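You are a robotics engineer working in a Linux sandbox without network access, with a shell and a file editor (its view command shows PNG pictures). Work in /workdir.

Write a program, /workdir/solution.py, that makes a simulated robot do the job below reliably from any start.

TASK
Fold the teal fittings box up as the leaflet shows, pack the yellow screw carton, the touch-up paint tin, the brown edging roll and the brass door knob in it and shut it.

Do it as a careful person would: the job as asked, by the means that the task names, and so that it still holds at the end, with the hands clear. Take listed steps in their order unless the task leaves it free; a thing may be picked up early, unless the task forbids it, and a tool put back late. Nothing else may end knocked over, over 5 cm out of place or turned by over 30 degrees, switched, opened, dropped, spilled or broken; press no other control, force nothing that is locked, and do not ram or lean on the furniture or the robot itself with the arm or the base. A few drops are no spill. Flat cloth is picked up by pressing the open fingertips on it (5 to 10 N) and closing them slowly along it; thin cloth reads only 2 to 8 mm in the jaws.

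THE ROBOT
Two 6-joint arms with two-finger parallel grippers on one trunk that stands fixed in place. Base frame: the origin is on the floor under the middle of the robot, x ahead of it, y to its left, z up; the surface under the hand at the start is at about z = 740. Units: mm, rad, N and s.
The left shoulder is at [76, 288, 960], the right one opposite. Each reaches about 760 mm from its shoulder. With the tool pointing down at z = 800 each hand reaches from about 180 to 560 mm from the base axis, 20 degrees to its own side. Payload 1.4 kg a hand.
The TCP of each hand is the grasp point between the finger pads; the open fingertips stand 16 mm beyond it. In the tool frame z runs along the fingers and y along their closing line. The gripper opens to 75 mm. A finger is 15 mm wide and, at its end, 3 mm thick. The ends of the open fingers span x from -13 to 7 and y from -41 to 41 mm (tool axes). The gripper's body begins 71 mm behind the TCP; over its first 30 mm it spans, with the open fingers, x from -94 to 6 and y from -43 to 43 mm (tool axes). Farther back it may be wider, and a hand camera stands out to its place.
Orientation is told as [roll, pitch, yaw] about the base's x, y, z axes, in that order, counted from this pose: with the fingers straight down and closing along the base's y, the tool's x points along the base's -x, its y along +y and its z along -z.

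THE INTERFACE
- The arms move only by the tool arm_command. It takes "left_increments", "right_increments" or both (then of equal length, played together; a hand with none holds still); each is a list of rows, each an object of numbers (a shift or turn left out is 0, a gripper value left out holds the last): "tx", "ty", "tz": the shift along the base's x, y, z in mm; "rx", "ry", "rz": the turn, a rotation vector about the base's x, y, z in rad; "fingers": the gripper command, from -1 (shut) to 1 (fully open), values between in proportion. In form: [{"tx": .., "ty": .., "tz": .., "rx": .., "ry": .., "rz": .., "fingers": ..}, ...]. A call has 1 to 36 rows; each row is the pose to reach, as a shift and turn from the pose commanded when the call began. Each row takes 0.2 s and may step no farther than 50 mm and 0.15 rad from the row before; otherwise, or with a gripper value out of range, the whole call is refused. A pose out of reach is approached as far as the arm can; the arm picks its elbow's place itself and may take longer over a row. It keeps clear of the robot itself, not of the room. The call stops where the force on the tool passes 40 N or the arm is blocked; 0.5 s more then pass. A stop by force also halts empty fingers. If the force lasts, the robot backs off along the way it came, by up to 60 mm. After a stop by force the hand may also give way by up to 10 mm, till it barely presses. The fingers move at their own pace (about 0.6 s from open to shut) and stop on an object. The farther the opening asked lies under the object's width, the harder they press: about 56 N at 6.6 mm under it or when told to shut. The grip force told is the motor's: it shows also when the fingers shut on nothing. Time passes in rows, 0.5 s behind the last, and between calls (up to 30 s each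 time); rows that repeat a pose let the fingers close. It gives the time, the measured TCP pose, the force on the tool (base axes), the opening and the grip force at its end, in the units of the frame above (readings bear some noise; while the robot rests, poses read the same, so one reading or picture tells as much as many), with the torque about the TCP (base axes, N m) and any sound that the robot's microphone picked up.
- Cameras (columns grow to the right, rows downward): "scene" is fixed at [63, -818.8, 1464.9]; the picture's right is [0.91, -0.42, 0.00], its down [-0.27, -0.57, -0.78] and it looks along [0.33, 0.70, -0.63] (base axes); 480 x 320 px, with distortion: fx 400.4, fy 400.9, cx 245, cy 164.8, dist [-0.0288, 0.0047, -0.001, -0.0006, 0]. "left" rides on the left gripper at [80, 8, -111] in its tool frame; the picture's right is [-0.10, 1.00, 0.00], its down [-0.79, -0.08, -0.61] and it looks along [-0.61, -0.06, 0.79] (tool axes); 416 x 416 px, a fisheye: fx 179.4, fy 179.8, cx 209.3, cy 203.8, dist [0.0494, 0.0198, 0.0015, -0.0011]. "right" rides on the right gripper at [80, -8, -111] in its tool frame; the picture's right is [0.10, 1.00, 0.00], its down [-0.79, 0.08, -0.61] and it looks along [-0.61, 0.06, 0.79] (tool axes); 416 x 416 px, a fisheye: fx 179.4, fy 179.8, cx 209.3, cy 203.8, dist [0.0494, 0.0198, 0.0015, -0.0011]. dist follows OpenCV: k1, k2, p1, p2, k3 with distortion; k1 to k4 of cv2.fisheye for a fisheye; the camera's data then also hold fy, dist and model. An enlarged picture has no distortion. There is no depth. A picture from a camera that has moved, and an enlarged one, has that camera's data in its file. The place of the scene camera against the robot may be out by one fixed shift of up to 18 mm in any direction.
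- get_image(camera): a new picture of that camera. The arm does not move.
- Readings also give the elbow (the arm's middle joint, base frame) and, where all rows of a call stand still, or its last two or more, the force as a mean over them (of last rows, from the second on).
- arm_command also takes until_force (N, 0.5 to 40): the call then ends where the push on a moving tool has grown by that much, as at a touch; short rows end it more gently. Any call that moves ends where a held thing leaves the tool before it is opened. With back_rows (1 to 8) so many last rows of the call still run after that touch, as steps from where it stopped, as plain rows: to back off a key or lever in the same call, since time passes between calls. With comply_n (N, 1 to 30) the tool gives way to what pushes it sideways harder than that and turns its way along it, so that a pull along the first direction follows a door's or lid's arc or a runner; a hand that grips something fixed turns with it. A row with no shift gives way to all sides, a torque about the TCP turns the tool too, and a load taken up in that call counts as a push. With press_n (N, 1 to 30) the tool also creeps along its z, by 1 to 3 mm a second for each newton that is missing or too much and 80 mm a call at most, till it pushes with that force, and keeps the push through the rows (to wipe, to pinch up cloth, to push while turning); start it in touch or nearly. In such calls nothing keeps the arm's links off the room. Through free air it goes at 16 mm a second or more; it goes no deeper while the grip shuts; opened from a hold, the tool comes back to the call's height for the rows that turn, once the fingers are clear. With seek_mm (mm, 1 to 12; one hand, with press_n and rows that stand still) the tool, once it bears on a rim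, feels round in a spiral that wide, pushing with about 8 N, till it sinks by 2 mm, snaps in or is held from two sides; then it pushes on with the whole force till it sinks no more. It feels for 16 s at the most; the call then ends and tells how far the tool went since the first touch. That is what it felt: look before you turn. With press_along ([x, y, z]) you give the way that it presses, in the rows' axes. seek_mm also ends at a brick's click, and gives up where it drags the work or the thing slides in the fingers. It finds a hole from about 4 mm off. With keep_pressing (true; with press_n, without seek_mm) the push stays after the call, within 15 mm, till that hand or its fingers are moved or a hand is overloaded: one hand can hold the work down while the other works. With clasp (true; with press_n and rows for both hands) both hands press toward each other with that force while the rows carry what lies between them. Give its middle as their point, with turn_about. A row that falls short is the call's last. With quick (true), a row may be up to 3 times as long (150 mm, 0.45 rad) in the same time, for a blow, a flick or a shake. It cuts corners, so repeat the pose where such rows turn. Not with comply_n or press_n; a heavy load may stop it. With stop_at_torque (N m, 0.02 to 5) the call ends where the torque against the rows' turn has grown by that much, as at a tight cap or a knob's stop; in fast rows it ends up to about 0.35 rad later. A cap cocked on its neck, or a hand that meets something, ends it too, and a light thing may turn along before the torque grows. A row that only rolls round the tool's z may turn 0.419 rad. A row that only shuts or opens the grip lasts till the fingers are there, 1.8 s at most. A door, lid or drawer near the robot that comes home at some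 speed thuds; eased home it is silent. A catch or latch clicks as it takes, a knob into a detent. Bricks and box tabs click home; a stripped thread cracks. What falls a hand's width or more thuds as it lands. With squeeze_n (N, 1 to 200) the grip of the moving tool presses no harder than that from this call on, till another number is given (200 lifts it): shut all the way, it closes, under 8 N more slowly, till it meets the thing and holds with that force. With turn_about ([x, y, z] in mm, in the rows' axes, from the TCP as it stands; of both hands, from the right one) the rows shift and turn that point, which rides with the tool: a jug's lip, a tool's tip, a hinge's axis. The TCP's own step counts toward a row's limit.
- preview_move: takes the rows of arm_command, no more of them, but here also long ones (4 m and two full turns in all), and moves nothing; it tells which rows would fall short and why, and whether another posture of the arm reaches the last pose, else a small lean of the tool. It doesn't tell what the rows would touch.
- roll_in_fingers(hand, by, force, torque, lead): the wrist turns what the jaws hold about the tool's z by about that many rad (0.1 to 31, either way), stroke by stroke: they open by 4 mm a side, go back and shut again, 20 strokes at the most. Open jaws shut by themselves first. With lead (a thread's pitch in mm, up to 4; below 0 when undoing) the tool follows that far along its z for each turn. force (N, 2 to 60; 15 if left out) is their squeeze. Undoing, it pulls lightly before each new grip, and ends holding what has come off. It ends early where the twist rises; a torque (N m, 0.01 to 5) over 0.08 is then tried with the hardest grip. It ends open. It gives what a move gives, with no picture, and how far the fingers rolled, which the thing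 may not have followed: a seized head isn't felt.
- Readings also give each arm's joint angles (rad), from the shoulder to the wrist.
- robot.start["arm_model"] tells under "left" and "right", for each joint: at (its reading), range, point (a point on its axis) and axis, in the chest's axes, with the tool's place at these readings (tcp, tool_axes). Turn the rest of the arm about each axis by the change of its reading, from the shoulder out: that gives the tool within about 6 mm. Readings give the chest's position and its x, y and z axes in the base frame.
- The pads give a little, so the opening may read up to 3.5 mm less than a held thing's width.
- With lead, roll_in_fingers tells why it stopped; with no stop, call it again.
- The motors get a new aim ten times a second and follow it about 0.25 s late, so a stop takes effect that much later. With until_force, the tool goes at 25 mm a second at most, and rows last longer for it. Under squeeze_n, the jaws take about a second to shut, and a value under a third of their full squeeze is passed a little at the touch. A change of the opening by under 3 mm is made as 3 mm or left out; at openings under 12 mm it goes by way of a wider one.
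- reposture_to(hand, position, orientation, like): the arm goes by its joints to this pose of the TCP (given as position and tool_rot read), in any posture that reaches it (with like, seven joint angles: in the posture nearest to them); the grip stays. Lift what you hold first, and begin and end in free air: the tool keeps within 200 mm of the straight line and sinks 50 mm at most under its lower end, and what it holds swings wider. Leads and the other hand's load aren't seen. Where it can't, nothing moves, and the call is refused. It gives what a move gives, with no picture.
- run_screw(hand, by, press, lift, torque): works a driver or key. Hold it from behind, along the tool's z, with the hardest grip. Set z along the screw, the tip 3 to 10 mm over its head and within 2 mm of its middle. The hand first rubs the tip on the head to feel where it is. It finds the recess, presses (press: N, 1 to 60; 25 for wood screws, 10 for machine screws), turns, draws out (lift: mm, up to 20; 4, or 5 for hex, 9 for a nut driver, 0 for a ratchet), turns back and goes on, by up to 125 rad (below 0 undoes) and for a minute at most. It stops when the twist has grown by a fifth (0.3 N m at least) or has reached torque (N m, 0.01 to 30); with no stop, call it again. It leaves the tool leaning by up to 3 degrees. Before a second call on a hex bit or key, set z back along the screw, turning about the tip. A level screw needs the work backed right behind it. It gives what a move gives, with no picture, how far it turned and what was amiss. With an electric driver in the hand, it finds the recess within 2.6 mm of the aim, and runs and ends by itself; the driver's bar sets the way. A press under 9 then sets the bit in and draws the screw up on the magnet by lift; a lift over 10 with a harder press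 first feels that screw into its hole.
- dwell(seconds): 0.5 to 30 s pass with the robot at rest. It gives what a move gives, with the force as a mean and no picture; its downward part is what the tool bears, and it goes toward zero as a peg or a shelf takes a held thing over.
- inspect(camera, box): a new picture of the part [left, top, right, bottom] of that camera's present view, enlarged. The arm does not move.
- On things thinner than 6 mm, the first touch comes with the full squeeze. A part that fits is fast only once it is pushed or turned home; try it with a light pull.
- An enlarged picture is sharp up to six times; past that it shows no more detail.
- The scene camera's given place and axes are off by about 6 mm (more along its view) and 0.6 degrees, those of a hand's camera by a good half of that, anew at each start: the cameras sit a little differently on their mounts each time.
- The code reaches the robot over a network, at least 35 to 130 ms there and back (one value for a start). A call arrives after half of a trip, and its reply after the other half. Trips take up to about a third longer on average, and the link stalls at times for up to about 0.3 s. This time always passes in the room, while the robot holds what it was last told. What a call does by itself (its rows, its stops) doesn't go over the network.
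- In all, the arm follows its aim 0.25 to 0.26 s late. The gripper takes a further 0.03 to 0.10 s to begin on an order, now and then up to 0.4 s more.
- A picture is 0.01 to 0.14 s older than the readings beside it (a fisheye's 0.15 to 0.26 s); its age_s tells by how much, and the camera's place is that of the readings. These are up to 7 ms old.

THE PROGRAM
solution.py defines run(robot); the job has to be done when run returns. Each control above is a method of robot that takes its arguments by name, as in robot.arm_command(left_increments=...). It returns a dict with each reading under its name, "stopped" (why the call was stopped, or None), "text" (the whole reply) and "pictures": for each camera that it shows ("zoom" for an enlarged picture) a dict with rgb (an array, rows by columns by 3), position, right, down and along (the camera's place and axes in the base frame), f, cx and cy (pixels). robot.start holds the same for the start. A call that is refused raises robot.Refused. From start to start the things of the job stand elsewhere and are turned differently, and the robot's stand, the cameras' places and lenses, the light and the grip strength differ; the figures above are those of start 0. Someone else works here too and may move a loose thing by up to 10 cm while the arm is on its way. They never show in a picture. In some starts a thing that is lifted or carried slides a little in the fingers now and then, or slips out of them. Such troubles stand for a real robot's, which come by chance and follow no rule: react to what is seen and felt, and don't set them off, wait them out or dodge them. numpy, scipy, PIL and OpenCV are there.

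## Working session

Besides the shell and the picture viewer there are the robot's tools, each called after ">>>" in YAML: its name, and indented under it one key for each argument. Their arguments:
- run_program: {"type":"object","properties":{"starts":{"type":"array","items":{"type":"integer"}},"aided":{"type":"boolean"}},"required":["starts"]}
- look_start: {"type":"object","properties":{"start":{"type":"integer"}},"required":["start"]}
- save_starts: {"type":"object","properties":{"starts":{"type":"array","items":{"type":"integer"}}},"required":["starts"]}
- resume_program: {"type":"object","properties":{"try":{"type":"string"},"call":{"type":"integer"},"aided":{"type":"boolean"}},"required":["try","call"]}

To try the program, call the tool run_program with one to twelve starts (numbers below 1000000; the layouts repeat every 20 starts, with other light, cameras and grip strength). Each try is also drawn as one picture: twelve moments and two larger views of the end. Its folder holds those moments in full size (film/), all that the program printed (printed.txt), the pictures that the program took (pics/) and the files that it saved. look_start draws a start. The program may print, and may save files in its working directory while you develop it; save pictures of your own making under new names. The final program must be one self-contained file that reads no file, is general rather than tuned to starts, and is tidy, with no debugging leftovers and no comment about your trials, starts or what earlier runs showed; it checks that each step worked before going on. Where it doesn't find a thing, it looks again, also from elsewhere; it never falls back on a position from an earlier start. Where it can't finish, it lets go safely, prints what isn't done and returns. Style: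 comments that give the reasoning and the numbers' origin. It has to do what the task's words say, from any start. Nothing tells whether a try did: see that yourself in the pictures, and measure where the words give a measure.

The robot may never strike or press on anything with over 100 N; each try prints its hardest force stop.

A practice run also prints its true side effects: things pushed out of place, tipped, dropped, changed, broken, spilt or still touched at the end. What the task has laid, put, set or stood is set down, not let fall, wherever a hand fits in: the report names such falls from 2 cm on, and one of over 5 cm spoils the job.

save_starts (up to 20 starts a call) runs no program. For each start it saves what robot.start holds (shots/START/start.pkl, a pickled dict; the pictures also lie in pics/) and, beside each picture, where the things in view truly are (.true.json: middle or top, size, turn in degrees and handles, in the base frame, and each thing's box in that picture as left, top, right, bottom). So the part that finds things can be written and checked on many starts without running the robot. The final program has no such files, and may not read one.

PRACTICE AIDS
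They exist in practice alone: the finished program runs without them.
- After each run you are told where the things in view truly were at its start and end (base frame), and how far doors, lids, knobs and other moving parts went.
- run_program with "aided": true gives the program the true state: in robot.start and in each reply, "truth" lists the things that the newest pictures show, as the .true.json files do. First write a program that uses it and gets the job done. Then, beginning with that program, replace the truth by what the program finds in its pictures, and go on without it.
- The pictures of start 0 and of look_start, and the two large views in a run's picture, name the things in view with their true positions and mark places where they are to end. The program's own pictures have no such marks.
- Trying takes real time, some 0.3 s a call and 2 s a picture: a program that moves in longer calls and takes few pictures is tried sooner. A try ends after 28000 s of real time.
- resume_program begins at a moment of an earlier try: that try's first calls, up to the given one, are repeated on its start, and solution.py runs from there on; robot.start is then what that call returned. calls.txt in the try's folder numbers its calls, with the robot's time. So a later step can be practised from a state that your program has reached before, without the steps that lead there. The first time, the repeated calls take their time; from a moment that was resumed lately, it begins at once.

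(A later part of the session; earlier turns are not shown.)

```bash
cd /workdir && ls && wc -l src/*.py && cat src/p7*.py
```

```text
__pycache__
dev
pics
runs
shots
solution.py
src
start0
  112 src/p1_base.py
  209 src/p2_arm.py
  131 src/p3_box.py
  303 src/p4_eyes.py
  193 src/p5_room.py
  218 src/p6_worker.py
  267 src/p7_moves.py
  517 src/p8_job.py
 1950 total
# ---------------------------------------------------------------- the moves, in the box's frame

# A crease keeps about 0.64 (fold - 12) degrees of a fold that is held for 10 s, so square takes a fold of 146.
OVERFOLD, HOLD_SECONDS, SQUARE = 146, 10, 86
DONE_FROM = 79                              # the next panels push a crease the rest of the way
SIDE_NEXT_TO = {LEFT: 'left side', RIGHT: 'right side'}
SIDES = list(SIDE_NEXT_TO.values())
EARS = {side: [f'{name} front ear', f'{name} back ear'] for side, name in SIDE_NAME.items()}
FRONT = ['front wall', 'wall top', 'inner wall']
LID_FLAPS = ['left wing', 'right wing', 'flap']
BACK = ['back wall', 'lid']
FLAT = dict.fromkeys(CREASES, 0)
LOCKED = {**dict.fromkeys(SIDES + [EARS[LEFT][0], EARS[RIGHT][0]], 89.5), **dict(zip(FRONT, (89.5, 87, 93)))}
FLIPS = (1, -1)


def across_crease(flip, tilt):
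    """Fingers down and closing across a crease; flip says which way along it they face."""
    return pointing(90 - 90 * flip, tilt)


def face_grip(part, angles, angle, radius, flip, tilt, along=0):
    """The fingers on both faces of a panel folded by an angle, coming from its free edge, leaning by tilt."""
    return (crease_frame(part, angles) @ rot(0, angle) @ shift(along, radius, 0) @ rot(0, -90)
            @ across_crease(flip, tilt))


# A flat panel can't be gripped.  One finger presses on its neighbour, the other stands on the table
# beyond its edge; squeezing and rolling about the first lifts that edge.

def prise_pose(part, flip, tilt, roll, gap):
    inner_finger = shift(0, PANELS[part].length - 68, CARD / 2 + 4 * sind(tilt))
    return PANELS[part].hinge @ inner_finger @ rot(0, roll) @ shift(0, gap / 2, 0) @ across_crease(flip, tilt)


def prise_options(part, angles):
    card, choices = card_points(angles), []
    for flip, tilt in itertools.product(FLIPS, (0, 8, 15, 22)):
        poses = [prise_pose(part, flip, tilt, roll, 75) for roll in (0, 24)]
        choices += options(BOTH, poses + [raised(poses[0], 50)], 75, card, abs(tilt - 13) / 3, (flip, tilt))
    return choices


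# Lower than 50 degrees the hand would lie on the table, so a low panel is taken at that slope, by a
# finger slid under its edge as deep as the table allows, and is then folded only far enough for a deep grip.
LOWEST_GRIP, PRISE_BELOW, SHALLOW_BELOW, GRIP_GAP = 50, 13, 35, 26


def fold_plan(part, angle, flip, tilt, along):
    """The grip's radius, the poses of the way in, and the angles to grip at, fold to and let go at."""
    length, slope = PANELS[part].length, max(angle, LOWEST_GRIP)
    depth = min(22, (length * sind(angle) - 4.5) / sind(slope) - 5 * sind(tilt))
    shallow = angle < SHALLOW_BELOW
    edge = shift(along, length * cosd(angle), length * sind(angle))
    entry = edge @ rot(0, slope) @ shift(0, -depth, shallow * (GRIP_GAP / 2 - 3)) @ rot(0, -90) @ across_crease(flip, tilt)
    if shallow:
        offsets = [(0, 14, 30), (0, 14, 0), (0, 0, 0)]
    else:
        offsets = np.outer([depth + 25, depth + 8, 0], [0, cosd(slope), sind(slope)])
    way_in = PANELS[part].hinge @ shift(*np.transpose(offsets)) @ entry
    return length - depth, way_in, (slope, 95, 55) if shallow else (slope, OVERFOLD, 88)


def fold_options(part, angles):
    card, choices = card_points(angles, moved_by([part])), []
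    for flip, tilt, along in itertools.product(FLIPS, (0, 15, 25, 32, 38, 44), (0, -16, 16)):
        radius, way_in, (start, top, _) = fold_plan(part, angles[part], flip, tilt, along)
        poses = [way_in[0], *face_grip(part, FLAT, sweep(start, top, 25), radius, flip, tilt, along)]
        # A shallow grip holds less card the more it leans.
        cost = tilt / 6 + max(tilt - 38, 0) if angles[part] < SHALLOW_BELOW else tilt / 25
        choices += options(BOTH, poses, GRIP_GAP, card, cost + abs(along) / 8, (flip, tilt, along))
    return choices


def panel_options(part, angles):
    return (prise_options if angles[part] < PRISE_BELOW else fold_options)(part, angles)


def handle(part, angle, flip, tilt):
    """A raised side is the box's handle."""
    return face_grip(part, FLAT, 90 if angle > 70 else max(angle, LOWEST_GRIP), 25.5, flip, tilt)


def handle_options(parts, angles, sides=BOTH):
    choices = []
    for part, flip, tilt in itertools.product(parts, FLIPS, (-15, 0, 15, 30)):
        grip = handle(part, angles[part], flip, tilt)
        choices += options(sides, [grip, backed(grip, 45)], 40, card_points(angles, moved_by([part])),
                           abs(tilt - 10) / 8, (part, grip))
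    return choices


def ear_grip(part, angles, angle, flip, tilt):
    """An ear is gripped from above, 38 mm out, so that the hand turns about an upright axis."""
    return face_grip(part, angles, angle, 38, flip, tilt)


def ear_options(part, angles, side):
    card, choices = card_points(angles, [part]), []
    upward = np.sign(crease_frame(part, angles)[2, 0])
    # Where the wrist can't turn all the way, the grip starts ahead by a lead and pulls the ear into line.
    for flip, lean, lead in itertools.product(FLIPS, (-20, -10, 0, 10, 20), (0, 15, 30)):
        tilt, start = lean - 90 * flip * upward, max(angles[part], lead)
        poses = ear_grip(part, angles, np.linspace(start, OVERFOLD, 4), flip, tilt)
        choices += options([side], [backed(poses[0], 45), *poses], 30, card, (abs(lean) + lead) / 10, (flip, tilt, start))
    return choices


# The front wall, its top and the inner wall curl up together.  The tray is tipped to lift their free edge for a grip.
TIPPED = shift(76.5, 0, 1) @ rot(1, 9) @ shift(-76.5, 0, 0)


# Their angles when gripped, when held in the fold and when let go.
CURL_START, CURL_TOP, CURL_END = np.array([(17, 11, 23), (66, 15, 30), (34, 3, 13)])
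CURL_GAP = 40


def front_angles(numbers):
    return dict(zip(FRONT, np.transpose(numbers)))


def curl_grip(numbers, flip, tilt):
    angles = front_angles(numbers)
    return face_grip('inner wall', angles, angles['inner wall'], 26, flip, tilt, along=-20)


def curl_entry(angles, flip, tilt):
    """From afar, with the fingers on either side of the lifted edge, and with the lower finger touching it."""
    edge = apply(TIPPED @ panel_frame('inner wall', angles), [-178.7, -20, CARD / 2])
    pose = make_pose(curl_grip(CURL_START, flip, tilt)[:3, :3], edge)
    slope = CURL_START.sum()
    inward, upward = np.array([cosd(slope), 0, -sind(slope)]), np.array([sind(slope), 0, cosd(slope)])
    return [shift(*depth * inward + rise * upward) @ pose for depth, rise in ((-25, 4), (22, 4), (22, CURL_GAP / 2 - 2))]


def curl_options(angles):
    card, choices = card_points(angles, FRONT), []
    for flip, tilt in itertools.product(FLIPS, (0, 15, 30)):
        poses = [*curl_entry(angles, flip, tilt), *curl_grip([CURL_START, CURL_TOP], flip, tilt),
                 backed(curl_grip(CURL_END, flip, tilt), 30)]
        choices += options([RIGHT], poses, CURL_GAP, card, tilt / 5, (flip, tilt))
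    return choices


# How the three creases share a growing turn when the inner wall is pushed from outside.
ROLL = np.array([(60, 9, 24), (86, 14, 36), (90, 19, 52), (90, 21, 64)])
ROLLING_V, ROLLING_TILT = -66, 20
# Then the fingers straddle both walls and close in: the outer and the inner finger's distance
# from the front wall, their height, and the push toward the lid and upward.
STRADDLE = [(-26, 36, 48, 0, -4), (-20, 33, 35, 0, -4), (-12, 29, 25, 0, -4),
            (-1.5, 22, 19, 3, -4), (-1.5, 15, 18, 4, -4), (-1.5, 8, 18, 3, -3)]
BASE_PRESS = shift(35, 25, CARD) @ pointing(-30, 8, -24)
WALL_PRESS = shift(-71.5, 70, 53) @ pointing(-90, 25, 0)


def rolling_way(numbers):
    """One finger pushes the inner wall up and over, first by its edge, then by its face; the other comes to lie outside."""
    wall, total = panel_frame('inner wall', front_angles(numbers)), sum(numbers)
    edge, to_crease, inward = apply(wall, [-178.7, ROLLING_V, CARD / 2]), wall[:3, 0], wall[:3, 2]
    hand = pointing(90, ROLLING_TILT, -np.interp(total, [60, 170], [20, 0]))
    along_fingers, toward_lid = hand[:3, 2], -hand[:3, 1]
    overlap = np.interp(total, [115, 165], [28, 16])
    finger = edge + (overlap * along_fingers - 4 * toward_lid if total < 80 else overlap * to_crease - 3.5 * inward)
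    gap = min(np.interp(total, [150, 175], [0, 66]), max(finger[0] + 76.5 + 26, 0))
    return shift(*finger - toward_lid * gap / 2) @ hand, gap, inward * np.interp(total, [16, 170], [0.8, 3.5])


def rolling_ways(angles):
    start = np.minimum([angles[part] for part in FRONT], ROLL[-2])
    stations = np.vstack([start, np.maximum(ROLL, start)])
    return [rolling_way(numbers) for a, b in zip(stations, stations[1:])
            for numbers in np.linspace(a, b, int((b - a).sum() / 8) + 1, endpoint=False)] + [rolling_way(ROLL[-1])]


def straddle_way(outer, inner, height, push_u, push_z):
    pose = shift(-76.5 + (outer + inner) / 2, ROLLING_V, height) @ pointing(90, ROLLING_TILT)
    return pose, inner - outer, (push_u, 0, push_z)


def back_angles(total):
    return {'back wall': np.minimum(total, 90), 'lid': np.maximum(total - 90, 0)}


BACK_LIFT = 75


def back_grip(angles, total, flip, tilt):
    """The left wing is the handle for the lid and the back wall."""
    return face_grip('left wing', {**angles, **back_angles(total)}, angles['left wing'], 20, flip, tilt)


def back_options(angles):
    card, choices = card_points(angles, moved_by(BACK)), []
    for flip, tilt in itertools.product(FLIPS, (-30, -20, -10, 0, 10, 20, 30)):
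        poses = back_grip(angles, np.linspace(0, BACK_LIFT, 4), flip, tilt)
        choices += options([LEFT], [backed(poses[0], 45), *poses], 30, card, abs(tilt) / 10, (flip, tilt))
    return choices


GRIP_HEIGHT = 9                             # of the fingertips over a thing's underside
PACKING_TILT = 20
Grip = namedtuple('Grip', 'pose width')


def pick_options(thing, card, packing):
    """In the thing's own frame.  For packing there is one lean, and the carton is taken across its width."""
    if len(thing.near.half) == 1:
        ways = [(heading, thing.width) for heading in range(0, 360, 20)]
    else:
        ways = [(heading, 2 * thing.near.half[heading % 180 == 0]) for heading in range(0, 360, 180 if packing else 90)]
    choices = []
    for (heading, width), tilt in itertools.product(ways, [PACKING_TILT] if packing else (20, 10, 30, 0, 38, -12, -24)):
        pose = shift(0, 0, GRIP_HEIGHT) @ pointing(heading, tilt)
        choices += options(BOTH, [pose, raised(pose, 65)], min(width + 24, 75), card,
                           abs(tilt - 15) / 5 + (width - thing.width) / 2, Grip(pose, width))
    return choices


def slot_options(thing, angles, side):
    """The left pair is gripped along the box and the right pair across it: there the fingers have room."""
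    card, choices = card_points(angles), []
    for heading in (-90, 90) if thing.slot[1] > 0 else (0, 180):
        grip = shift(*thing.slot, CARD + 0.5 + GRIP_HEIGHT) @ pointing(heading, PACKING_TILT)
        choices += options([side], [grip, raised(grip, 62)], thing.width + 9, card, 0, grip)
    return choices


PUSH_V, FLAP_V = 40, -50


def lid_push(total, start):
    """Shut fingers push the lid up by its far edge and then down by its face; the back wall takes most of the turn first."""
    wall = min(88 + 2 * np.clip((total - 140) / 15, 0, 1), start['back wall'] + 0.85 * (total - sum(map(start.get, BACK))))
    lid = panel_frame('lid', {'back wall': wall, 'lid': total - wall})
    hand = pointing(-90, np.interp(total, [15, 95], [38, 15]), -np.interp(total, [15, 95, 170], [35, 5, 8]))
    if total <= 90:
        finger = apply(lid, [269, PUSH_V, 0]) + 20 * hand[:3, 2] + 4.5 * hand[:3, 1]
    else:
        finger = apply(lid, [np.interp(total, [90, 150], [248, 215]), PUSH_V, 0]) + 3 * sind(total) * hand[:3, 1]
    return shift(*finger) @ hand


def flap_push(u, z):
    return shift(u, FLAP_V, z) @ pointing(90, 0, -35)


def one_option(side, poses, gap=0):
    return [Option(side, np.array(poses), gap, AMPLE, 0, None)]


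# Where the box (x, y, yaw) leaves the arms most room on a clear table, for each part of the work.
SIDES_PLACE, FRONT_PLACE, LID_PLACE, CLOSING_PLACE = (380, 0, 0), (430, 30, 38), (290, -120, 45), (385, -10, 45)
EARS_PLACE = {LEFT: (415, 0, 13), RIGHT: (415, 0, -13)}
PLACE_STEPS = np.array(list(itertools.product(np.arange(-30, 91, 15), np.arange(-90, 121, 30), np.arange(-30, 31, 7.5))))


def locking_needs():
    rolling = [rolling_way(numbers)[0] for numbers in (CURL_END, *ROLL[1::2])] + [straddle_way(*STRADDLE[-1])[0]]
    return [one_option(RIGHT, rolling, 30), one_option(LEFT, [BASE_PRESS, WALL_PRESS, raised(WALL_PRESS, 40)])]


def shutting_needs(angles):
    start = angles['back wall'] + angles['lid']
    return [one_option(LEFT, [lid_push(total, angles) for total in np.linspace(start, 180, 6)]),
            one_option(RIGHT, [flap_push(-95, 76), flap_push(-60, 62)])]
```

```bash
cd /workdir && cat src/p8*.py | head -420
```

```text
# ---------------------------------------------------------------- the job

COMFORT = 4                                 # mm of margin with which a move is made without more ado
CARD_IN_JAWS = (0.9, 5)                     # the pads give, so 3 mm of card reads about 2
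THING_SQUEEZE = 25


def pressing(newtons):
    return 0, 0, -newtons


class Job(Worker):
    def __init__(self, robot):
        super().__init__(robot)
        self.holds = {}                     # side: the part of the box that this hand holds
        self.carried = None                 # the arm, the thing's name and the grip on it
        self.packed = []
        self.locked = False

    # ------------------------------------------------------------ trying, and trying again

    def until(self, what, done, step, tries):
        """Repeat a step, which goes by what was last seen, until it has worked."""
        upset = False
        for _ in range(tries):
            try:
                if upset:
                    self.recover()
                    upset = False
                if done():
                    return
                step()
            except Trouble as trouble:
                print(f'{what}: {trouble}')
                self.room.barred += trouble.barred
                upset = True
        if upset or not done():
            raise GiveUp(what)

    def release_all(self):
        """Stop pushing, put back what is carried, open the fingers and draw the hands out."""
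        if self.carried:
            arm, name, grip = self.carried
            if arm.width > 10:
                self.put(table_pose(*self.room.things[name]) @ grip, 75)
            self.carried = None
        self.holds.clear()
        for arm in self.arms.values():
            tip, gap = arm.tip(), min(arm.width + 20, 75)
            if tip[2, 3] < TABLE + 100 or arm.width < 70:
                away = max(backed(tip, 35), raised(tip, 35), key=lambda pose: min(self.room.clearance(arm.side, pose, gap), 0))
                self.move(arm, [Way(tip), Way(raised(tip, 3), gap), Way(raised(tip, 3)), Way(away)], step=12, squeeze=200)
        for arm in self.arms.values():
            self.rest(arm)

    def recover(self):
        self.release_all()
        self.find_box()

    def best(self, choices, beside=None):
        """The arm and the choice of the best option; a hand that isn't needed makes way."""
        option, rating = self.choose(choices, beside=beside)
        if rating < -15:
            raise Trouble('there is no room for the hand')
        if beside is None:
            self.rest(self.arms[-option.side])
        return self.arms[option.side], option.choice

    # ------------------------------------------------------------ holding and moving the box

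    def grip_card(self, arm, pose):
        self.move(arm, self.way(pose, 0), step=5, hold=4)
        if not CARD_IN_JAWS[0] < arm.width < CARD_IN_JAWS[1]:
            raise Trouble(f'the {arm.name} fingers read {arm.width:.1f} mm, not a card')

    def let_go(self, arm):
        self.holds.pop(arm.side, None)
        pose = arm.aim()
        self.move(arm, [Way(pose, 24), Way(pose), Way(backed(pose, 30)), Way(backed(pose, 60), 75)], step=16)

    def travel(self, arm, goal, gap=None):
        if arm.side in self.holds:
            self.let_go(arm)
        super().travel(arm, goal, gap)

    def take_hold(self, choices):
        arm, (part, grip) = self.best(choices)
        self.hover(arm, backed(grip, 38), 40)
        self.move(arm, self.way(grip), step=13)
        self.grip_card(arm, grip)
        self.holds[arm.side] = part

    def hold_side(self, side):
        """Have a hand keep the box still by the side next to it."""
        if self.holds.get(side) != SIDE_NEXT_TO[side]:
            self.take_hold(handle_options([SIDE_NEXT_TO[side]], self.box.angles, [side]))
        return self.arms[side]

    def comfort(self, needs, places):
        """At each place, how well the worst served need is served by its best option."""
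        worst = np.full(len(places), float(AMPLE))
        for need in needs:
            best = np.full(len(places), -200.0)
            for option in sorted(need, key=lambda option: option.cost - option.free):
                # Only where it might do better than the options before it, and it would matter.
                open_ = best < np.minimum(worst, option.free - option.cost) - 1
                if open_.any():
                    best[open_] = np.maximum(best[open_], self.rate(option, np.array(places)[open_], self.room.things))
            worst = np.minimum(worst, best)
        return worst

    def bring(self, nominal, needs, ahead=(), holder=None):
        """Unless the needs are met where the box is, carry it to where they are, and if possible those ahead too.

        A holder is the side of the hand that will have to hold the box there; if it can, it also carries it."""
        if holder:
            needs = needs + [handle_options([SIDE_NEXT_TO[holder]], self.box.angles, [holder])]
        raised_sides = [part for part in SIDES if self.box.angles[part] > SHALLOW_BELOW]
        for _ in range(3):
            start = self.box.place
            comfort = self.comfort(needs, [start])[0]
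            if comfort >= COMFORT or not raised_sides:
                return
            places, card = nominal + PLACE_STEPS, card_points(self.box.angles)[::3]
            stations = [start[None], (start + places) / 2, places]
            handles = handle_options(raised_sides, self.box.angles)
            carrying = np.array([np.min(np.broadcast_arrays(*[self.rate(option, at, self.room.things) for at in stations]), 0)
                                 for option in handles])
            now, midway, there = (self.room.distance(apply(table_pose(*at.T), card), self.room.things).min(1) - 10
                                  for at in stations)
            # The base's middle stays 5 cm inside the table's edge; the lid's weight lies farther in.
            margins = np.min([self.comfort(needs, places), carrying.max(0) + 5, there, midway - min(now[0] - 12, 0),
                              self.room.inside_edge(places) - 45], 0)
            later = np.clip(self.comfort(ahead, places), -8, 12) if ahead else 0
            best = np.argmax(2 * np.minimum(margins, 10) + later - norm(PLACE_STEPS * [1, 1, 3]) / 20)
            if margins[best] < comfort + 2:
                return
            wanted = [option.side == holder and option.choice[0] == SIDE_NEXT_TO[holder] for option in handles]
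            option = handles[np.argmax(carrying[:, best] + 12 * np.array(wanted))]
            self.take_hold([option])
            path = np.linspace(self.box.place, places[best], 8)
            self.move(self.arms[option.side], [Way(pose) for pose in table_pose(*path.T) @ option.choice[1]],
                      step=16, turn=4, hold=1)
            self.eyes.expect_place(places[best], 8)
            self.look()

    # ------------------------------------------------------------ folding

    def working_on(self, part, result):
        """From here on the crease may be anywhere; the next look decides."""
        self.loose = Loose([part], np.arange(-3, 106, 3))
        self.eyes.expect(part, result, 5)

    def prise(self, part, arm, flip, tilt):
        def pose(roll, gap=75):
            return prise_pose(part, flip, tilt, roll, gap)

        level = -2.3                        # the outer finger stands a card's thickness lower
        # An edge that lies on the table slips off past 17 degrees; once the finger gets under it, it stays.
        rolls, result = ((17,), 6) if self.box.angles[part] < 3.5 else ((12, 24), 16)
        self.hover(arm, raised(pose(level), 45), 75)
        self.move(arm, self.way(raised(pose(level), 12)))
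        self.motion.settle(arm)
        self.working_on(part, result)
        self.move(arm, [self.way(pose(level)), self.way(pose(level), None, pressing(13))], step=6)
        self.move(arm, self.way(pose(level, 68), 0, pressing(19)), hold=5, squeeze=13)
        for roll in rolls:
            self.move(arm, self.way(pose(roll, arm.width - 1), None, pressing(19)), turn=3.5)
        eased = raised(arm.tip(), 6)
        self.move(arm, [Way(eased, 75), Way(eased), self.way(raised(pose(0), 60))], squeeze=200)

    def fold(self, part, arm, *choice):
        self.hover(arm, fold_plan(part, self.box.angles[part], *choice)[1][0], GRIP_GAP)
        radius, way_in, (start, top, end) = fold_plan(part, self.box.angles[part], *choice)

        def grip(angle):
            return face_grip(part, FLAT, angle, radius, *choice)

        self.move(arm, self.way(way_in[1]))
        self.motion.settle(arm)
        self.working_on(part, 0.64 * (top - 12))
        self.move(arm, self.way(way_in[2]), step=7)
        self.crease(arm, grip, start, top, end, HOLD_SECONDS * (top == OVERFOLD))

    def crease(self, arm, grip, start, top, end, seconds):
        """Grip, fold, hold, and go back to about where the crease will stay before letting go."""
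        self.grip_card(arm, grip(start))
        self.move(arm, self.ways(grip(sweep(start, top, 6))), step=15)
        if seconds:
            self.motion.call('dwell', seconds=seconds)
        self.move(arm, self.ways(grip(sweep(top, end, 6))), step=15)
        self.let_go(arm)

    def work_ahead(self, parts):
        """The needs of the steps that are left for these parts."""
        return [panel_options(part, {**self.box.angles, part: angle}) for part in parts for angle in (0, 17, 46)
                if angle > self.box.angles[part] - 10]

    def raise_panel(self, part, nominal, group):
        """One more step toward upright, for a side, a wing or the flap."""
        self.bring(nominal, [panel_options(part, self.box.angles)], self.work_ahead(group))
        step = self.prise if self.box.angles[part] < PRISE_BELOW else self.fold
        arm, choice = self.best(panel_options(part, self.box.angles))
        step(part, arm, *choice)
        self.look()

    def fold_ear(self, part, side):
        self.bring(EARS_PLACE[side], [ear_options(ear, self.box.angles, side) for ear in EARS[side]
                                      if not self.is_folded(ear)], holder=-side)
        holder = self.hold_side(-side)
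        arm, (flip, tilt, start) = self.best(ear_options(part, self.box.angles, side), holder.aim())

        def grip(angle):
            return ear_grip(part, self.box.angles, angle, flip, tilt)

        def entry():
            return make_pose(grip(start)[:3, :3], grip(self.box.angles[part])[:3, 3])

        self.hover(arm, backed(entry(), 38), 44)
        self.move(arm, self.way(entry()), step=12)
        self.working_on(part, SQUARE)
        self.crease(arm, grip, start, OVERFOLD, 88, HOLD_SECONDS)
        self.look(4)

    def is_folded(self, part):
        return self.box.angles[part] >= DONE_FROM

    def total(self, parts):
        return sum(self.box.angles[part] for part in parts)

    def working_on_front(self, result):
        self.loose = Loose(FRONT, [(wall, top, inner) for wall in range(0, 91, 10)
                                   for top, inner in ((0, 0), (3, 13), (6, 28), (12, 45), (22, 65), (45, 80))])
        for part, angle in front_angles(result).items():
            self.eyes.expect(part, angle, 5)

    def curl_front(self):
        """Give the front's three creases enough of a set for a finger to get under the inner wall."""
        self.bring(FRONT_PLACE, [curl_options(self.box.angles)] + locking_needs(), holder=LEFT)
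        holder = self.hold_side(LEFT)
        level = holder.aim()
        arm, choice = self.best(curl_options(self.box.angles), level)
        self.hover(arm, curl_entry(self.box.angles, *choice)[0], CURL_GAP)
        _, between, touching = curl_entry(self.box.angles, *choice)
        self.working_on_front(CURL_END)
        self.move(holder, Way(self.box.pose @ TIPPED @ np.linalg.inv(self.box.pose) @ level), step=8, turn=2.5, hold=1)
        self.move(arm, self.ways([between, touching]), step=10)
        self.motion.move({arm: self.way(curl_grip(CURL_START, *choice), 7), holder: Way(level)}, step=4, turn=2)
        self.crease(arm, lambda numbers: curl_grip(numbers, *choice), CURL_START, CURL_TOP, CURL_END, 4)
        self.look()

    def press(self, arm, pose, newtons):
        self.hover(arm, raised(pose, 25), 0)
        self.move(arm, self.way(raised(pose, 8)), step=10)
        self.motion.settle(arm)
        self.move(arm, [self.way(pose), self.way(pose, None, pressing(newtons))], step=8, hold=1)

    def lift_off(self, arm):
        tip = arm.tip()
        self.move(arm, [Way(tip), Way(raised(tip, 70))], step=20)

    def lock_front(self):
        """Roll the inner wall over, pinch it to the front wall, and push the wall's top down till the tabs click."""
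        left, right = self.arms[LEFT], self.arms[RIGHT]
        self.bring(FRONT_PLACE, locking_needs())
        self.rest(right)
        self.press(left, BASE_PRESS, 16)
        rolling = rolling_ways(self.box.angles)
        beside = shift(-18, 0, 0) @ rolling[0][0]
        self.hover(right, backed(beside, 40), 0)
        self.move(right, self.way(beside), step=15)
        self.working_on_front((50, 12, 45))
        self.move(right, [self.way(*way) for way in rolling], step=10)
        self.move(right, [self.way(*straddle_way(*numbers)) for numbers in STRADDLE], step=5)
        pinch = straddle_way(-1.5, 8, 19, 0, 0)[0]
        self.move(right, self.way(pinch, 0, pressing(2)), hold=4, squeeze=14)
        if not 8 < right.width < 18:
            raise Trouble(f'the fingers read {right.width:.1f} mm, not the double wall')
        self.working_on_front((90, 45, 123))
        self.lift_off(left)
        clicks = self.motion.clicks
        self.press(left, WALL_PRESS, 28)
        self.move(right, [self.way(pinch, 30), self.way(pinch), self.way(raised(pinch, 70))], squeeze=200)
        self.lift_off(left)
        self.locked = self.motion.clicks - clicks >= 2
        if self.locked:
            self.loose = None
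            for part, angle in LOCKED.items():
                self.eyes.expect(part, angle, 1)
        self.look()

    def form_front(self):
        if self.total(FRONT) < 110 and apply(panel_frame('inner wall', self.box.angles), [-178.7, 0, 0])[2] < 42:
            self.curl_front()
        else:
            self.lock_front()

    def working_on_back(self):
        self.loose = Loose(BACK, [(wall, np.clip(wall + more, 0, 91)) for wall in range(0, 91, 6) for more in (-20, 0, 20)])

    def raise_back(self):
        self.bring(CLOSING_PLACE, [back_options(self.box.angles)], holder=RIGHT)
        holder = self.hold_side(RIGHT)
        arm, choice = self.best(back_options(self.box.angles), holder.aim())
        entry = face_grip('left wing', self.box.angles, self.box.angles['left wing'], 20, *choice)
        self.hover(arm, backed(entry, 40), 30)
        self.move(arm, self.way(entry), step=12)
        self.working_on_back()
        self.crease(arm, lambda total: back_grip(self.box.angles, total, *choice), self.total(BACK), BACK_LIFT, 35, HOLD_SECONDS)
        for part in BACK:
            self.eyes.expect(part, 16, 5)
        self.look()

    def shut(self):
        """The flap would land on the wall, so the other hand tucks it in as the lid comes down."""
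        left, right = self.arms[LEFT], self.arms[RIGHT]
        self.bring(CLOSING_PLACE, shutting_needs(self.box.angles))
        self.rest(right)
        start = self.total(BACK)
        self.hover(left, shift(15, 0, 0) @ lid_push(start, self.box.angles), 0)
        angles = self.box.angles

        def lid(total, push=NO_PUSH):
            return self.way(lid_push(total, angles), None, push)

        self.working_on_back()
        self.move(left, [lid(total) for total in sweep(start, 150, 6)], step=15)
        for part, angle in zip(BACK, (89, 58)):
            self.eyes.expect(part, angle, 4)
        self.hover(right, flap_push(-110, 85), 0)
        self.motion.move({left: lid(159), right: self.way(flap_push(-92, 76))}, step=12)
        for arm in (left, right):
            self.motion.settle(arm)
        self.move(right, self.way(flap_push(-59, 76)), step=6)
        self.motion.move({left: lid(171), right: self.way(flap_push(-63, 62))}, step=3)
        if left.lag()[2] > 8:
            raise Trouble('the flap is caught on the wall')
        self.move(right, self.ways([flap_push(-90, 70), flap_push(-110, 110)]), step=15)
        self.move(left, [lid(180), lid(180, pressing(6))], step=5)
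        self.lift_off(left)
        for part in BACK:
            self.eyes.expect(part, 90, 2)
        for arm in (right, left):
            self.rest(arm)
        self.look()

    # ------------------------------------------------------------ the things

    def spot_things(self, views):
        points = ground(MAP_X, MAP_Y, 0)
        allowed = (self.room.distance(points) > 15) & (self.room.inside_edge(points) > 0)
        for name, thing in THINGS.items():
            self.room.things.pop(name, None)
            place = None if name in self.packed else spot(thing, views, allowed)
            if place is not None:
                self.room.things[name] = place
                allowed = allowed & (norm(points[..., :2] - place[:2]) > 40)

    def find_thing(self, name):
        """Look the table over again, with one hand and then with the other as well."""
        views = []
        for side in sorted(BOTH, key=lambda side: -side * THINGS[name].slot[1]):
            self.rest(self.arms[-side])
            views += self.tour(self.arms[side], HIGH_VIEWS)
            self.eyes.admit(views)
            self.spot_things(views)
            if name in self.room.things:
                return
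        raise Trouble('it is not to be seen')

    def others(self, name):
        return [other for other in self.room.things if other != name]

    def pick_choices(self, name, packing):
        card = apply(np.linalg.inv(table_pose(*self.room.things[name])), self.box.points())
        return pick_options(THINGS[name], card, packing)

    def packing_grip(self, name):
        return self.choose(self.pick_choices(name, True), self.room.things[name], things=self.others(name))

    def pick(self, name, option):
        thing, place = THINGS[name], self.room.things[name]
        arm, (grip, width) = self.arms[option.side], option.choice
        self.rest(self.other(arm))
        self.travel(arm, table_pose(*place) @ raised(grip, 65), option.gap)
        view = self.picture(arm)
        self.eyes.admit([view])
        seen, contrast = pinpoint(thing.near, view, place)
        if contrast < thing.near.least:
            del self.room.things[name]
            raise Trouble('it is no longer where it was')
        seen[2] = place[2] + (seen[2] - place[2] + 90) % 180 - 90
        self.room.things[name] = seen
        pose = table_pose(*seen) @ grip
        self.move(arm, Way(raised(pose, 32)))
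        self.motion.settle(arm)
        self.move(arm, Way(pose), step=12)
        self.move(arm, Way(pose, 0), hold=6, squeeze=THING_SQUEEZE)
        if not -5 < arm.width - width < 3:
            raise Trouble(f'the fingers read {arm.width:.1f} mm, not its width')
        self.carried = arm, name, grip

    def put(self, pose, gap, over=62):
        """Set the carried thing down, coming from a height over its place, and take the hand away upward."""
        arm, name, _ = self.carried
        if over > 10:
            self.travel(arm, raised(pose, over))
            self.motion.settle(arm)
        self.move(arm, Way(pose), step=8, hold=1)
        self.carried = None
        if arm.width < THINGS[name].width - 8:
            self.room.things.pop(name)
            raise Trouble('it has slipped out of the fingers')
        self.move(arm, [Way(pose, gap), Way(pose), Way(pose), Way(raised(pose, 50)), Way(raised(pose, 70), 75)],
                  step=12, squeeze=200)
        view = self.picture(arm)
        self.eyes.admit([view])
        return view

    def is_parked(self, name):
```

```bash
cd /workdir && sed -n 420,520p src/p8*.py; cat src/p6*.py
```

```text
    def is_parked(self, name):
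        if name not in self.room.things:
            return False
        return abs(self.room.things[name][1]) > 360 and self.packing_grip(name)[1] > COMFORT

    def parking_plan(self, name, option):
        """The score of the best parking spot for this grip, and the path there."""
        start, others = self.room.things[name], self.others(name)
        spots = ground(np.arange(340, 521, 20), np.arange(400, 521, 20) * option.side, 0).reshape(-1, 3)
        # The thing is set down with the fingers facing away from the arm's foot, as is easiest to take it again.
        facing = np.arctan2(-option.choice.pose[1, 0], -option.choice.pose[0, 0])
        turn = np.degrees(np.arctan2(spots[:, 1] - FOOT * option.side, spots[:, 0] - 60) - facing) - start[2]
        spots[:, 2] = start[2] + (turn + 180) % 360 - 180
        paths = np.linspace(start, spots, 7)
        margins = np.min([self.rate(option, paths.reshape(-1, 3)).reshape(7, -1).min(0),
                          self.rate(option, [start], others).repeat(len(spots)), self.room.inside_edge(spots) - 50,
                          self.room.distance(spots, others) - 65, self.room.bare[cell_of(spots)] - 25], 0)
        scores = np.minimum(margins, 15) - norm(spots[:, :2] - start[:2]) / 25
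        return scores.max(), option, spots[scores.argmax()]

    def park(self, name):
        """The box needs the middle of the table, so the thing waits at the side; it is carried just above the top."""
        if name not in self.room.things:
            return self.find_thing(name)
        start, others = self.room.things[name], self.others(name)
        choices = [option for option in self.pick_choices(name, False) if self.rate(option, [start], others)[0] > -20]
        if not choices:
            raise Trouble('it is out of reach')
        _, option, goal = max((self.parking_plan(name, option) for option in choices), key=lambda plan: plan[0])
        arm, grip = self.arms[option.side], option.choice.pose
        self.pick(name, option)
        path = np.linspace(self.room.things[name], goal, 12)
        height = 9 if self.room.distance(path[1:], others).min() > 45 else 42
        self.move(arm, [Way(pose) for pose in raised(table_pose(*path.T) @ grip, height)], step=20)
        self.motion.settle(arm)
        self.room.things[name] = goal
        view = self.put(table_pose(*goal) @ grip, 75, over=0)
        seen, contrast = pinpoint(THINGS[name].near, view, goal)
        if contrast < THINGS[name].near.least:
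            del self.room.things[name]
            raise Trouble('it is not where it was put')
        self.room.things[name] = seen

    def pack(self, name):
        if not self.is_parked(name):
            return self.park(name)
        thing, (option, _) = THINGS[name], self.packing_grip(name)
        slots = slot_options(thing, self.box.angles, option.side)
        self.bring(CLOSING_PLACE, [slots])
        arm, slot = self.best(slots)
        self.pick(name, option)
        self.hover(arm, raised(slot, 62), None)
        view = self.put(self.box.pose @ slot, thing.width + 9)
        del self.room.things[name]
        self.packed.append(name)
        self.check_packed(name, view)

    def check_packed(self, name, view):
        pass

    # ------------------------------------------------------------ all of it

    def steps(self):
        """What is to be done, in order: its name, the test that it is done, a step toward it and how many steps it may take."""
        yield 'finding the box', lambda: self.room.charted, lambda: self.spot_things(self.survey()), 3
        for name in THINGS:
            yield f'moving the {name} aside', partial(self.is_parked, name), partial(self.park, name), 5
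        # The first side has to be raised where the blank lies; from then on it is a handle.
        for part in sorted(SIDES, key=lambda part: -self.choose(prise_options(part, FLAT))[1]):
            yield f'folding the {part} up', partial(self.is_folded, part), \
                partial(self.raise_panel, part, SIDES_PLACE, SIDES), 14
        for side in BOTH:
            for part in EARS[side]:
                yield f'folding the {part} in', partial(self.is_folded, part), partial(self.fold_ear, part, side), 5
        yield 'locking the front wall', lambda: self.locked, self.form_front, 8
        for part in LID_FLAPS:
            yield f'folding the {part} in', partial(self.is_folded, part), \
                partial(self.raise_panel, part, LID_PLACE, LID_FLAPS), 14
        yield 'raising the back wall', lambda: self.total(BACK) >= 13, self.raise_back, 4
        for name in THINGS:
            yield f'packing the {name}', lambda name=name: name in self.packed, partial(self.pack, name), 6
        yield 'shutting the lid', lambda: self.total(BACK) >= 176, self.shut, 5


def run(robot):
    job = Job(robot)
    steps = job.steps()
    try:
        for step in steps:
            job.until(*step)
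        print('The box is folded, packed and shut.')
    except GiveUp as step:
        print('Not done:', ', '.join([str(step)] + [name for name, *_ in steps]))
    for _ in range(3):
        try:
            return job.release_all()
        except Trouble as trouble:
            print(f'letting go: {trouble}')
# ---------------------------------------------------------------- choosing a way

# One way to make a move: the hand, its key poses in the frame of the box or a thing, its opening, its
# clearance from the card, a handicap in mm of clearance, and what the move needs to know to go this way.
Option = namedtuple('Option', 'side poses gap free cost choice')
BOTH = (LEFT, RIGHT)
ON_TABLE = table_pose(0, 0, 0)


def options(sides, poses, gap, card, cost, choice):
    """The same poses for each of these hands; the fingers may touch the card, the rest of the hand not."""
    poses = np.array(poses)
    free = gap_between(apply(poses, hand_centres(gap)[FINGER_BALLS:]), HAND[FINGER_BALLS:, 3], card, 0).min()
    return [Option(side, poses, gap, min(AMPLE, 2 * free + 8), cost, choice) for side in sides]


def card_points(angles, without=()):
    """The card in the box's own frame."""
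    return Shape((0, 0, 0), angles).points(without) - [0, 0, TABLE]


def mirrored(side, x, y, z, heading, tilt, roll):
    """A pose given for the left hand, for either hand."""
    return shift(x, y * side, z) @ pointing(heading * side, tilt, roll * side)


def backed(pose, distance):
    return pose @ shift(0, 0, -distance)


def raised(pose, height):
    return shift(0, 0, height) @ pose


# ---------------------------------------------------------------- getting about and looking

# Out of the other arm's way, with the camera turned to the box.
REST = (310, 430, 860, 15, 0, -42)
# First the table from high up, then the blank from low down, in poses as varied as those of the work.
HIGH_VIEWS = [(340, 230, 930, -20, 0, 0), (440, 150, 900, -70, 0, 0), (490, 260, 900, 0, 30, 0),
              (420, 260, 900, 85, 0, 0), (400, 420, 900, 10, 0, 0)]
LOW_VIEWS = [(420, 110, 820, 0, 20, -40), (490, 60, 830, -25, 35, 0), (430, 60, 820, 0, 25, 35),
             (380, 40, 820, -30, 0, 0), (420, 80, 820, 55, -15, 0), (340, 120, 820, -110, 0, 0)]
WIDE_REACHES = (50, 30, 18, 10, 5, 3)       # for the pictures of an arm whose errors aren't known yet


class Worker:
    """Moves about and looks, whatever the job."""

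    def __init__(self, robot):
        self.motion = Motion(robot)
        self.arms = self.motion.arms
        self.eyes = Eyes(self.arms)
        self.room = Room(self.arms)
        self.gains = {camera: white_balance(picture) for camera, picture in robot.start['pictures'].items()}
        self.scene = View(robot.start['pictures']['scene'], self.gains['scene'])
        self.loose = None                   # the creases that were worked on since the last look

    @property
    def box(self):
        return self.eyes.box

    def other(self, arm):
        return self.arms[-arm.side]

    def way(self, pose, gap=None, push=NO_PUSH):
        """A way-point given in the box's frame."""
        return Way(self.box.pose @ pose, gap, self.box.pose[:3, :3] @ push)

    def ways(self, poses):
        return [self.way(pose) for pose in poses]

    def move(self, arm, ways, **pace):
        self.motion.move({arm: ways}, **pace)

    def rate(self, option, places, things=()):
        """The option's tightest margin, less its handicap, with its frame at each of these places."""
        poses = table_pose(*np.transpose(places))[:, None] @ option.poses
        return np.minimum(self.room.clearance(option.side, poses, option.gap, things).min(1), option.free) - option.cost

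    def choose(self, choices, place=None, beside=None, things=None):
        """The best option here, and its rating; beside is the pose or poses that the other hand has meanwhile."""
        place = self.box.place if place is None else place
        ratings = []
        for option in choices:
            rating = self.rate(option, [place], self.room.things if things is None else things)[0]
            if beside is not None:
                centres, radii, _ = balls(-option.side, np.reshape(beside, (-1, 4, 4)), 10)
                apart = gap_between(*balls(option.side, table_pose(*place) @ option.poses, option.gap)[:2],
                                    centres.reshape(-1, 3), np.tile(radii, len(centres)))
                rating = min(rating, apart.min() - option.cost)
            ratings.append(rating)
        return choices[np.argmax(ratings)], max(ratings)

    def route(self, arm, goal):
        """Up, across by the joints and down again, as low as the box, the room and the other arm allow."""
        start, other = arm.aim(), self.other(arm)
        others = balls(other.side, other.aim(), other.width)[:2]
        card, home = self.box.points()[::2], np.array([330, 330 * arm.side])
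        best = -np.inf, None
        for back, height in itertools.product((0, 50, 120), (815, 850, 890, 940, 1000)):
            ends = [make_pose(pose[:3, :3], [*(pose[:2, 3] + back * unit(home - pose[:2, 3])), max(pose[2, 3], height)])
                    for pose in (start, goal)]
            first, last = solve(arm.side, np.array(ends))
            across = chain(arm.side, np.linspace(first, last, int(abs(last - first).max() / 0.15) + 2))[0]
            poses = np.array([blend(start, ends[0], 0.6), *across, blend(goal, ends[1], 0.6)])
            centres, radii, _ = balls(arm.side, poses, max(arm.gap, 40))
            # Near its two ends a path may be as close to the card as they are.
            leeway = np.maximum(0, 45 - np.minimum(*[norm(poses[:, :3, 3] - end[:3, 3]) for end in (start, goal)]))
            score = min(AMPLE, self.room.clearance(arm.side, poses, arm.gap, self.room.things).min(),
                        gap_between(centres, radii, *others).min() - 15,
                        (gap_between(centres, radii, card, 0) + leeway).min()) - height / 60 - back / 30
            if score > best[0]:
                best = score, across
        across = best[1]
        rows = np.cumsum([0] + [rows_between(*pair, 41, 7.3) for pair in zip(across, across[1:])])
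        stations = np.interp(sweep(0, rows[-1], 1), rows, np.arange(len(rows)))
        return [blend(across[int(at)], across[int(np.ceil(at))], at % 1) for at in stations] + [goal]

    def travel(self, arm, goal, gap=None):
        arm.bias = np.zeros(6)
        self.move(arm, [Way(pose, gap) for pose in self.route(arm, goal)], step=43, turn=7.7, hold=1,
                  squeeze=None if gap is None else 200)
        if not arm.in_step:
            self.motion.get_in_step(arm)

    def rest(self, arm):
        pose = mirrored(arm.side, *REST)
        if norm(arm.aim()[:3, 3] - pose[:3, 3]) > 20:
            self.travel(arm, pose, 75)

    def picture(self, arm):
        return View(self.motion.call('get_image', camera=arm.name)['pictures'][arm.name], self.gains[arm.name], arm)

    def scene_picture(self):
        """The scene camera's view of the box, enlarged."""
        self.scene.correct(self.eyes.state)
        pixels = self.scene.project(self.box.points())
        low, high = np.clip([pixels.min(0) - 25, pixels.max(0) + 25], 0, self.scene.rgb.shape[1::-1]).astype(int)
        reply = self.motion.call('inspect', camera='scene', box=[*low.tolist(), *high.tolist()])
        return View(reply['pictures']['zoom'], self.gains['scene'])

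    def tour(self, arm, poses):
        """Pictures from those of these poses that are clear of the room."""
        for numbers in poses:
            pose = mirrored(arm.side, *numbers)
            if self.room.clearance(arm.side, pose, 75) > 0:
                self.travel(arm, pose, 75)
                yield self.picture(arm)
        self.rest(arm)

    def survey(self):
        """Find the blank, learn the errors of the arms and cameras from it, and map the table."""
        for arm in self.arms.values():
            self.motion.get_in_step(arm)
        self.rest(self.arms[RIGHT])
        high = [view for arm in self.arms.values() for view in self.tour(arm, HIGH_VIEWS)]
        self.eyes.aim(high)
        self.eyes.expect_place(self.eyes.search(high, np.arange(-180, 180, 6)), 35)
        for view in high:
            self.eyes.admit([view])
            self.eyes.fit([view], WIDE_REACHES)
        self.eyes.admit(high)
        self.room.chart(high, self.box)
        for arm in self.arms.values():
            views = [view for view in high if view.side == arm.side]
            for view in self.tour(arm, LOW_VIEWS):
                views.append(view)
                self.eyes.admit([view])
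                self.eyes.fit([view])
            self.eyes.fit_mount(views)
        scene = [self.scene_picture()]
        self.eyes.admit(scene + high)
        self.eyes.fit(scene, WIDE_REACHES)
        self.look()
        self.room.charted = True
        return high

    def look(self, slack=8):
        """See where the box and its loose creases are: from where the hands stand, else from better places."""
        views = [self.picture(arm) for arm in self.arms.values()] + [self.scene_picture()]
        if not self.eyes.track(views, slack, self.loose):
            raise Trouble('the box does not look as expected')
        self.loose = None

    def hover(self, arm, pose, gap):
        """Go to a pose in the box's frame; a picture from there corrects the moves that follow."""
        self.travel(arm, self.box.pose @ pose, gap)
        if not self.eyes.track([self.picture(arm)], 3):
            raise Trouble('the box has moved')

    def view_pose(self, arm, target):
        """A clear pose with the camera 25 cm from a point, looking at it aslant."""
        heading = np.degrees(np.arctan2(target[1] - FOOT * arm.side, target[0] - 60))
        card, choices = self.box.points() - [0, 0, TABLE], []
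        for turn, tilt, distance in itertools.product((0, -30, 30), (25, 40, 10), (130, 180)):
            pose = shift(*target - [0, 0, TABLE]) @ pointing(heading + turn, tilt) @ shift(-80, 0, -distance)
            choices += options([arm.side], [pose, backed(pose, -70)], 75, card, len(choices) / 4, pose)
        return ON_TABLE @ self.choose(choices, (0, 0, 0), self.other(arm).aim())[0].choice

    def find_box(self):
        """Look from both sides, and search the whole table if the box is not about where it was."""
        views = [self.scene_picture()]
        for arm in self.arms.values():
            views.append(self.picture(arm))
            self.travel(arm, self.view_pose(arm, apply(self.box.pose, [50, 0, 20])), 75)
            views.append(self.picture(arm))
            self.rest(arm)
        before = self.eyes.state.copy(), self.eyes.covariance.copy()
        if not self.eyes.track(views, 10, self.loose):
            self.eyes.state, self.eyes.covariance = before
            self.eyes.aim(views)
            self.eyes.expect_place(self.eyes.search(views, np.arange(-60, 61, 5)), 10)
            if not self.eyes.track(views, 10, self.loose):
                raise Trouble('the box is not to be found')
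        self.loose = None
```

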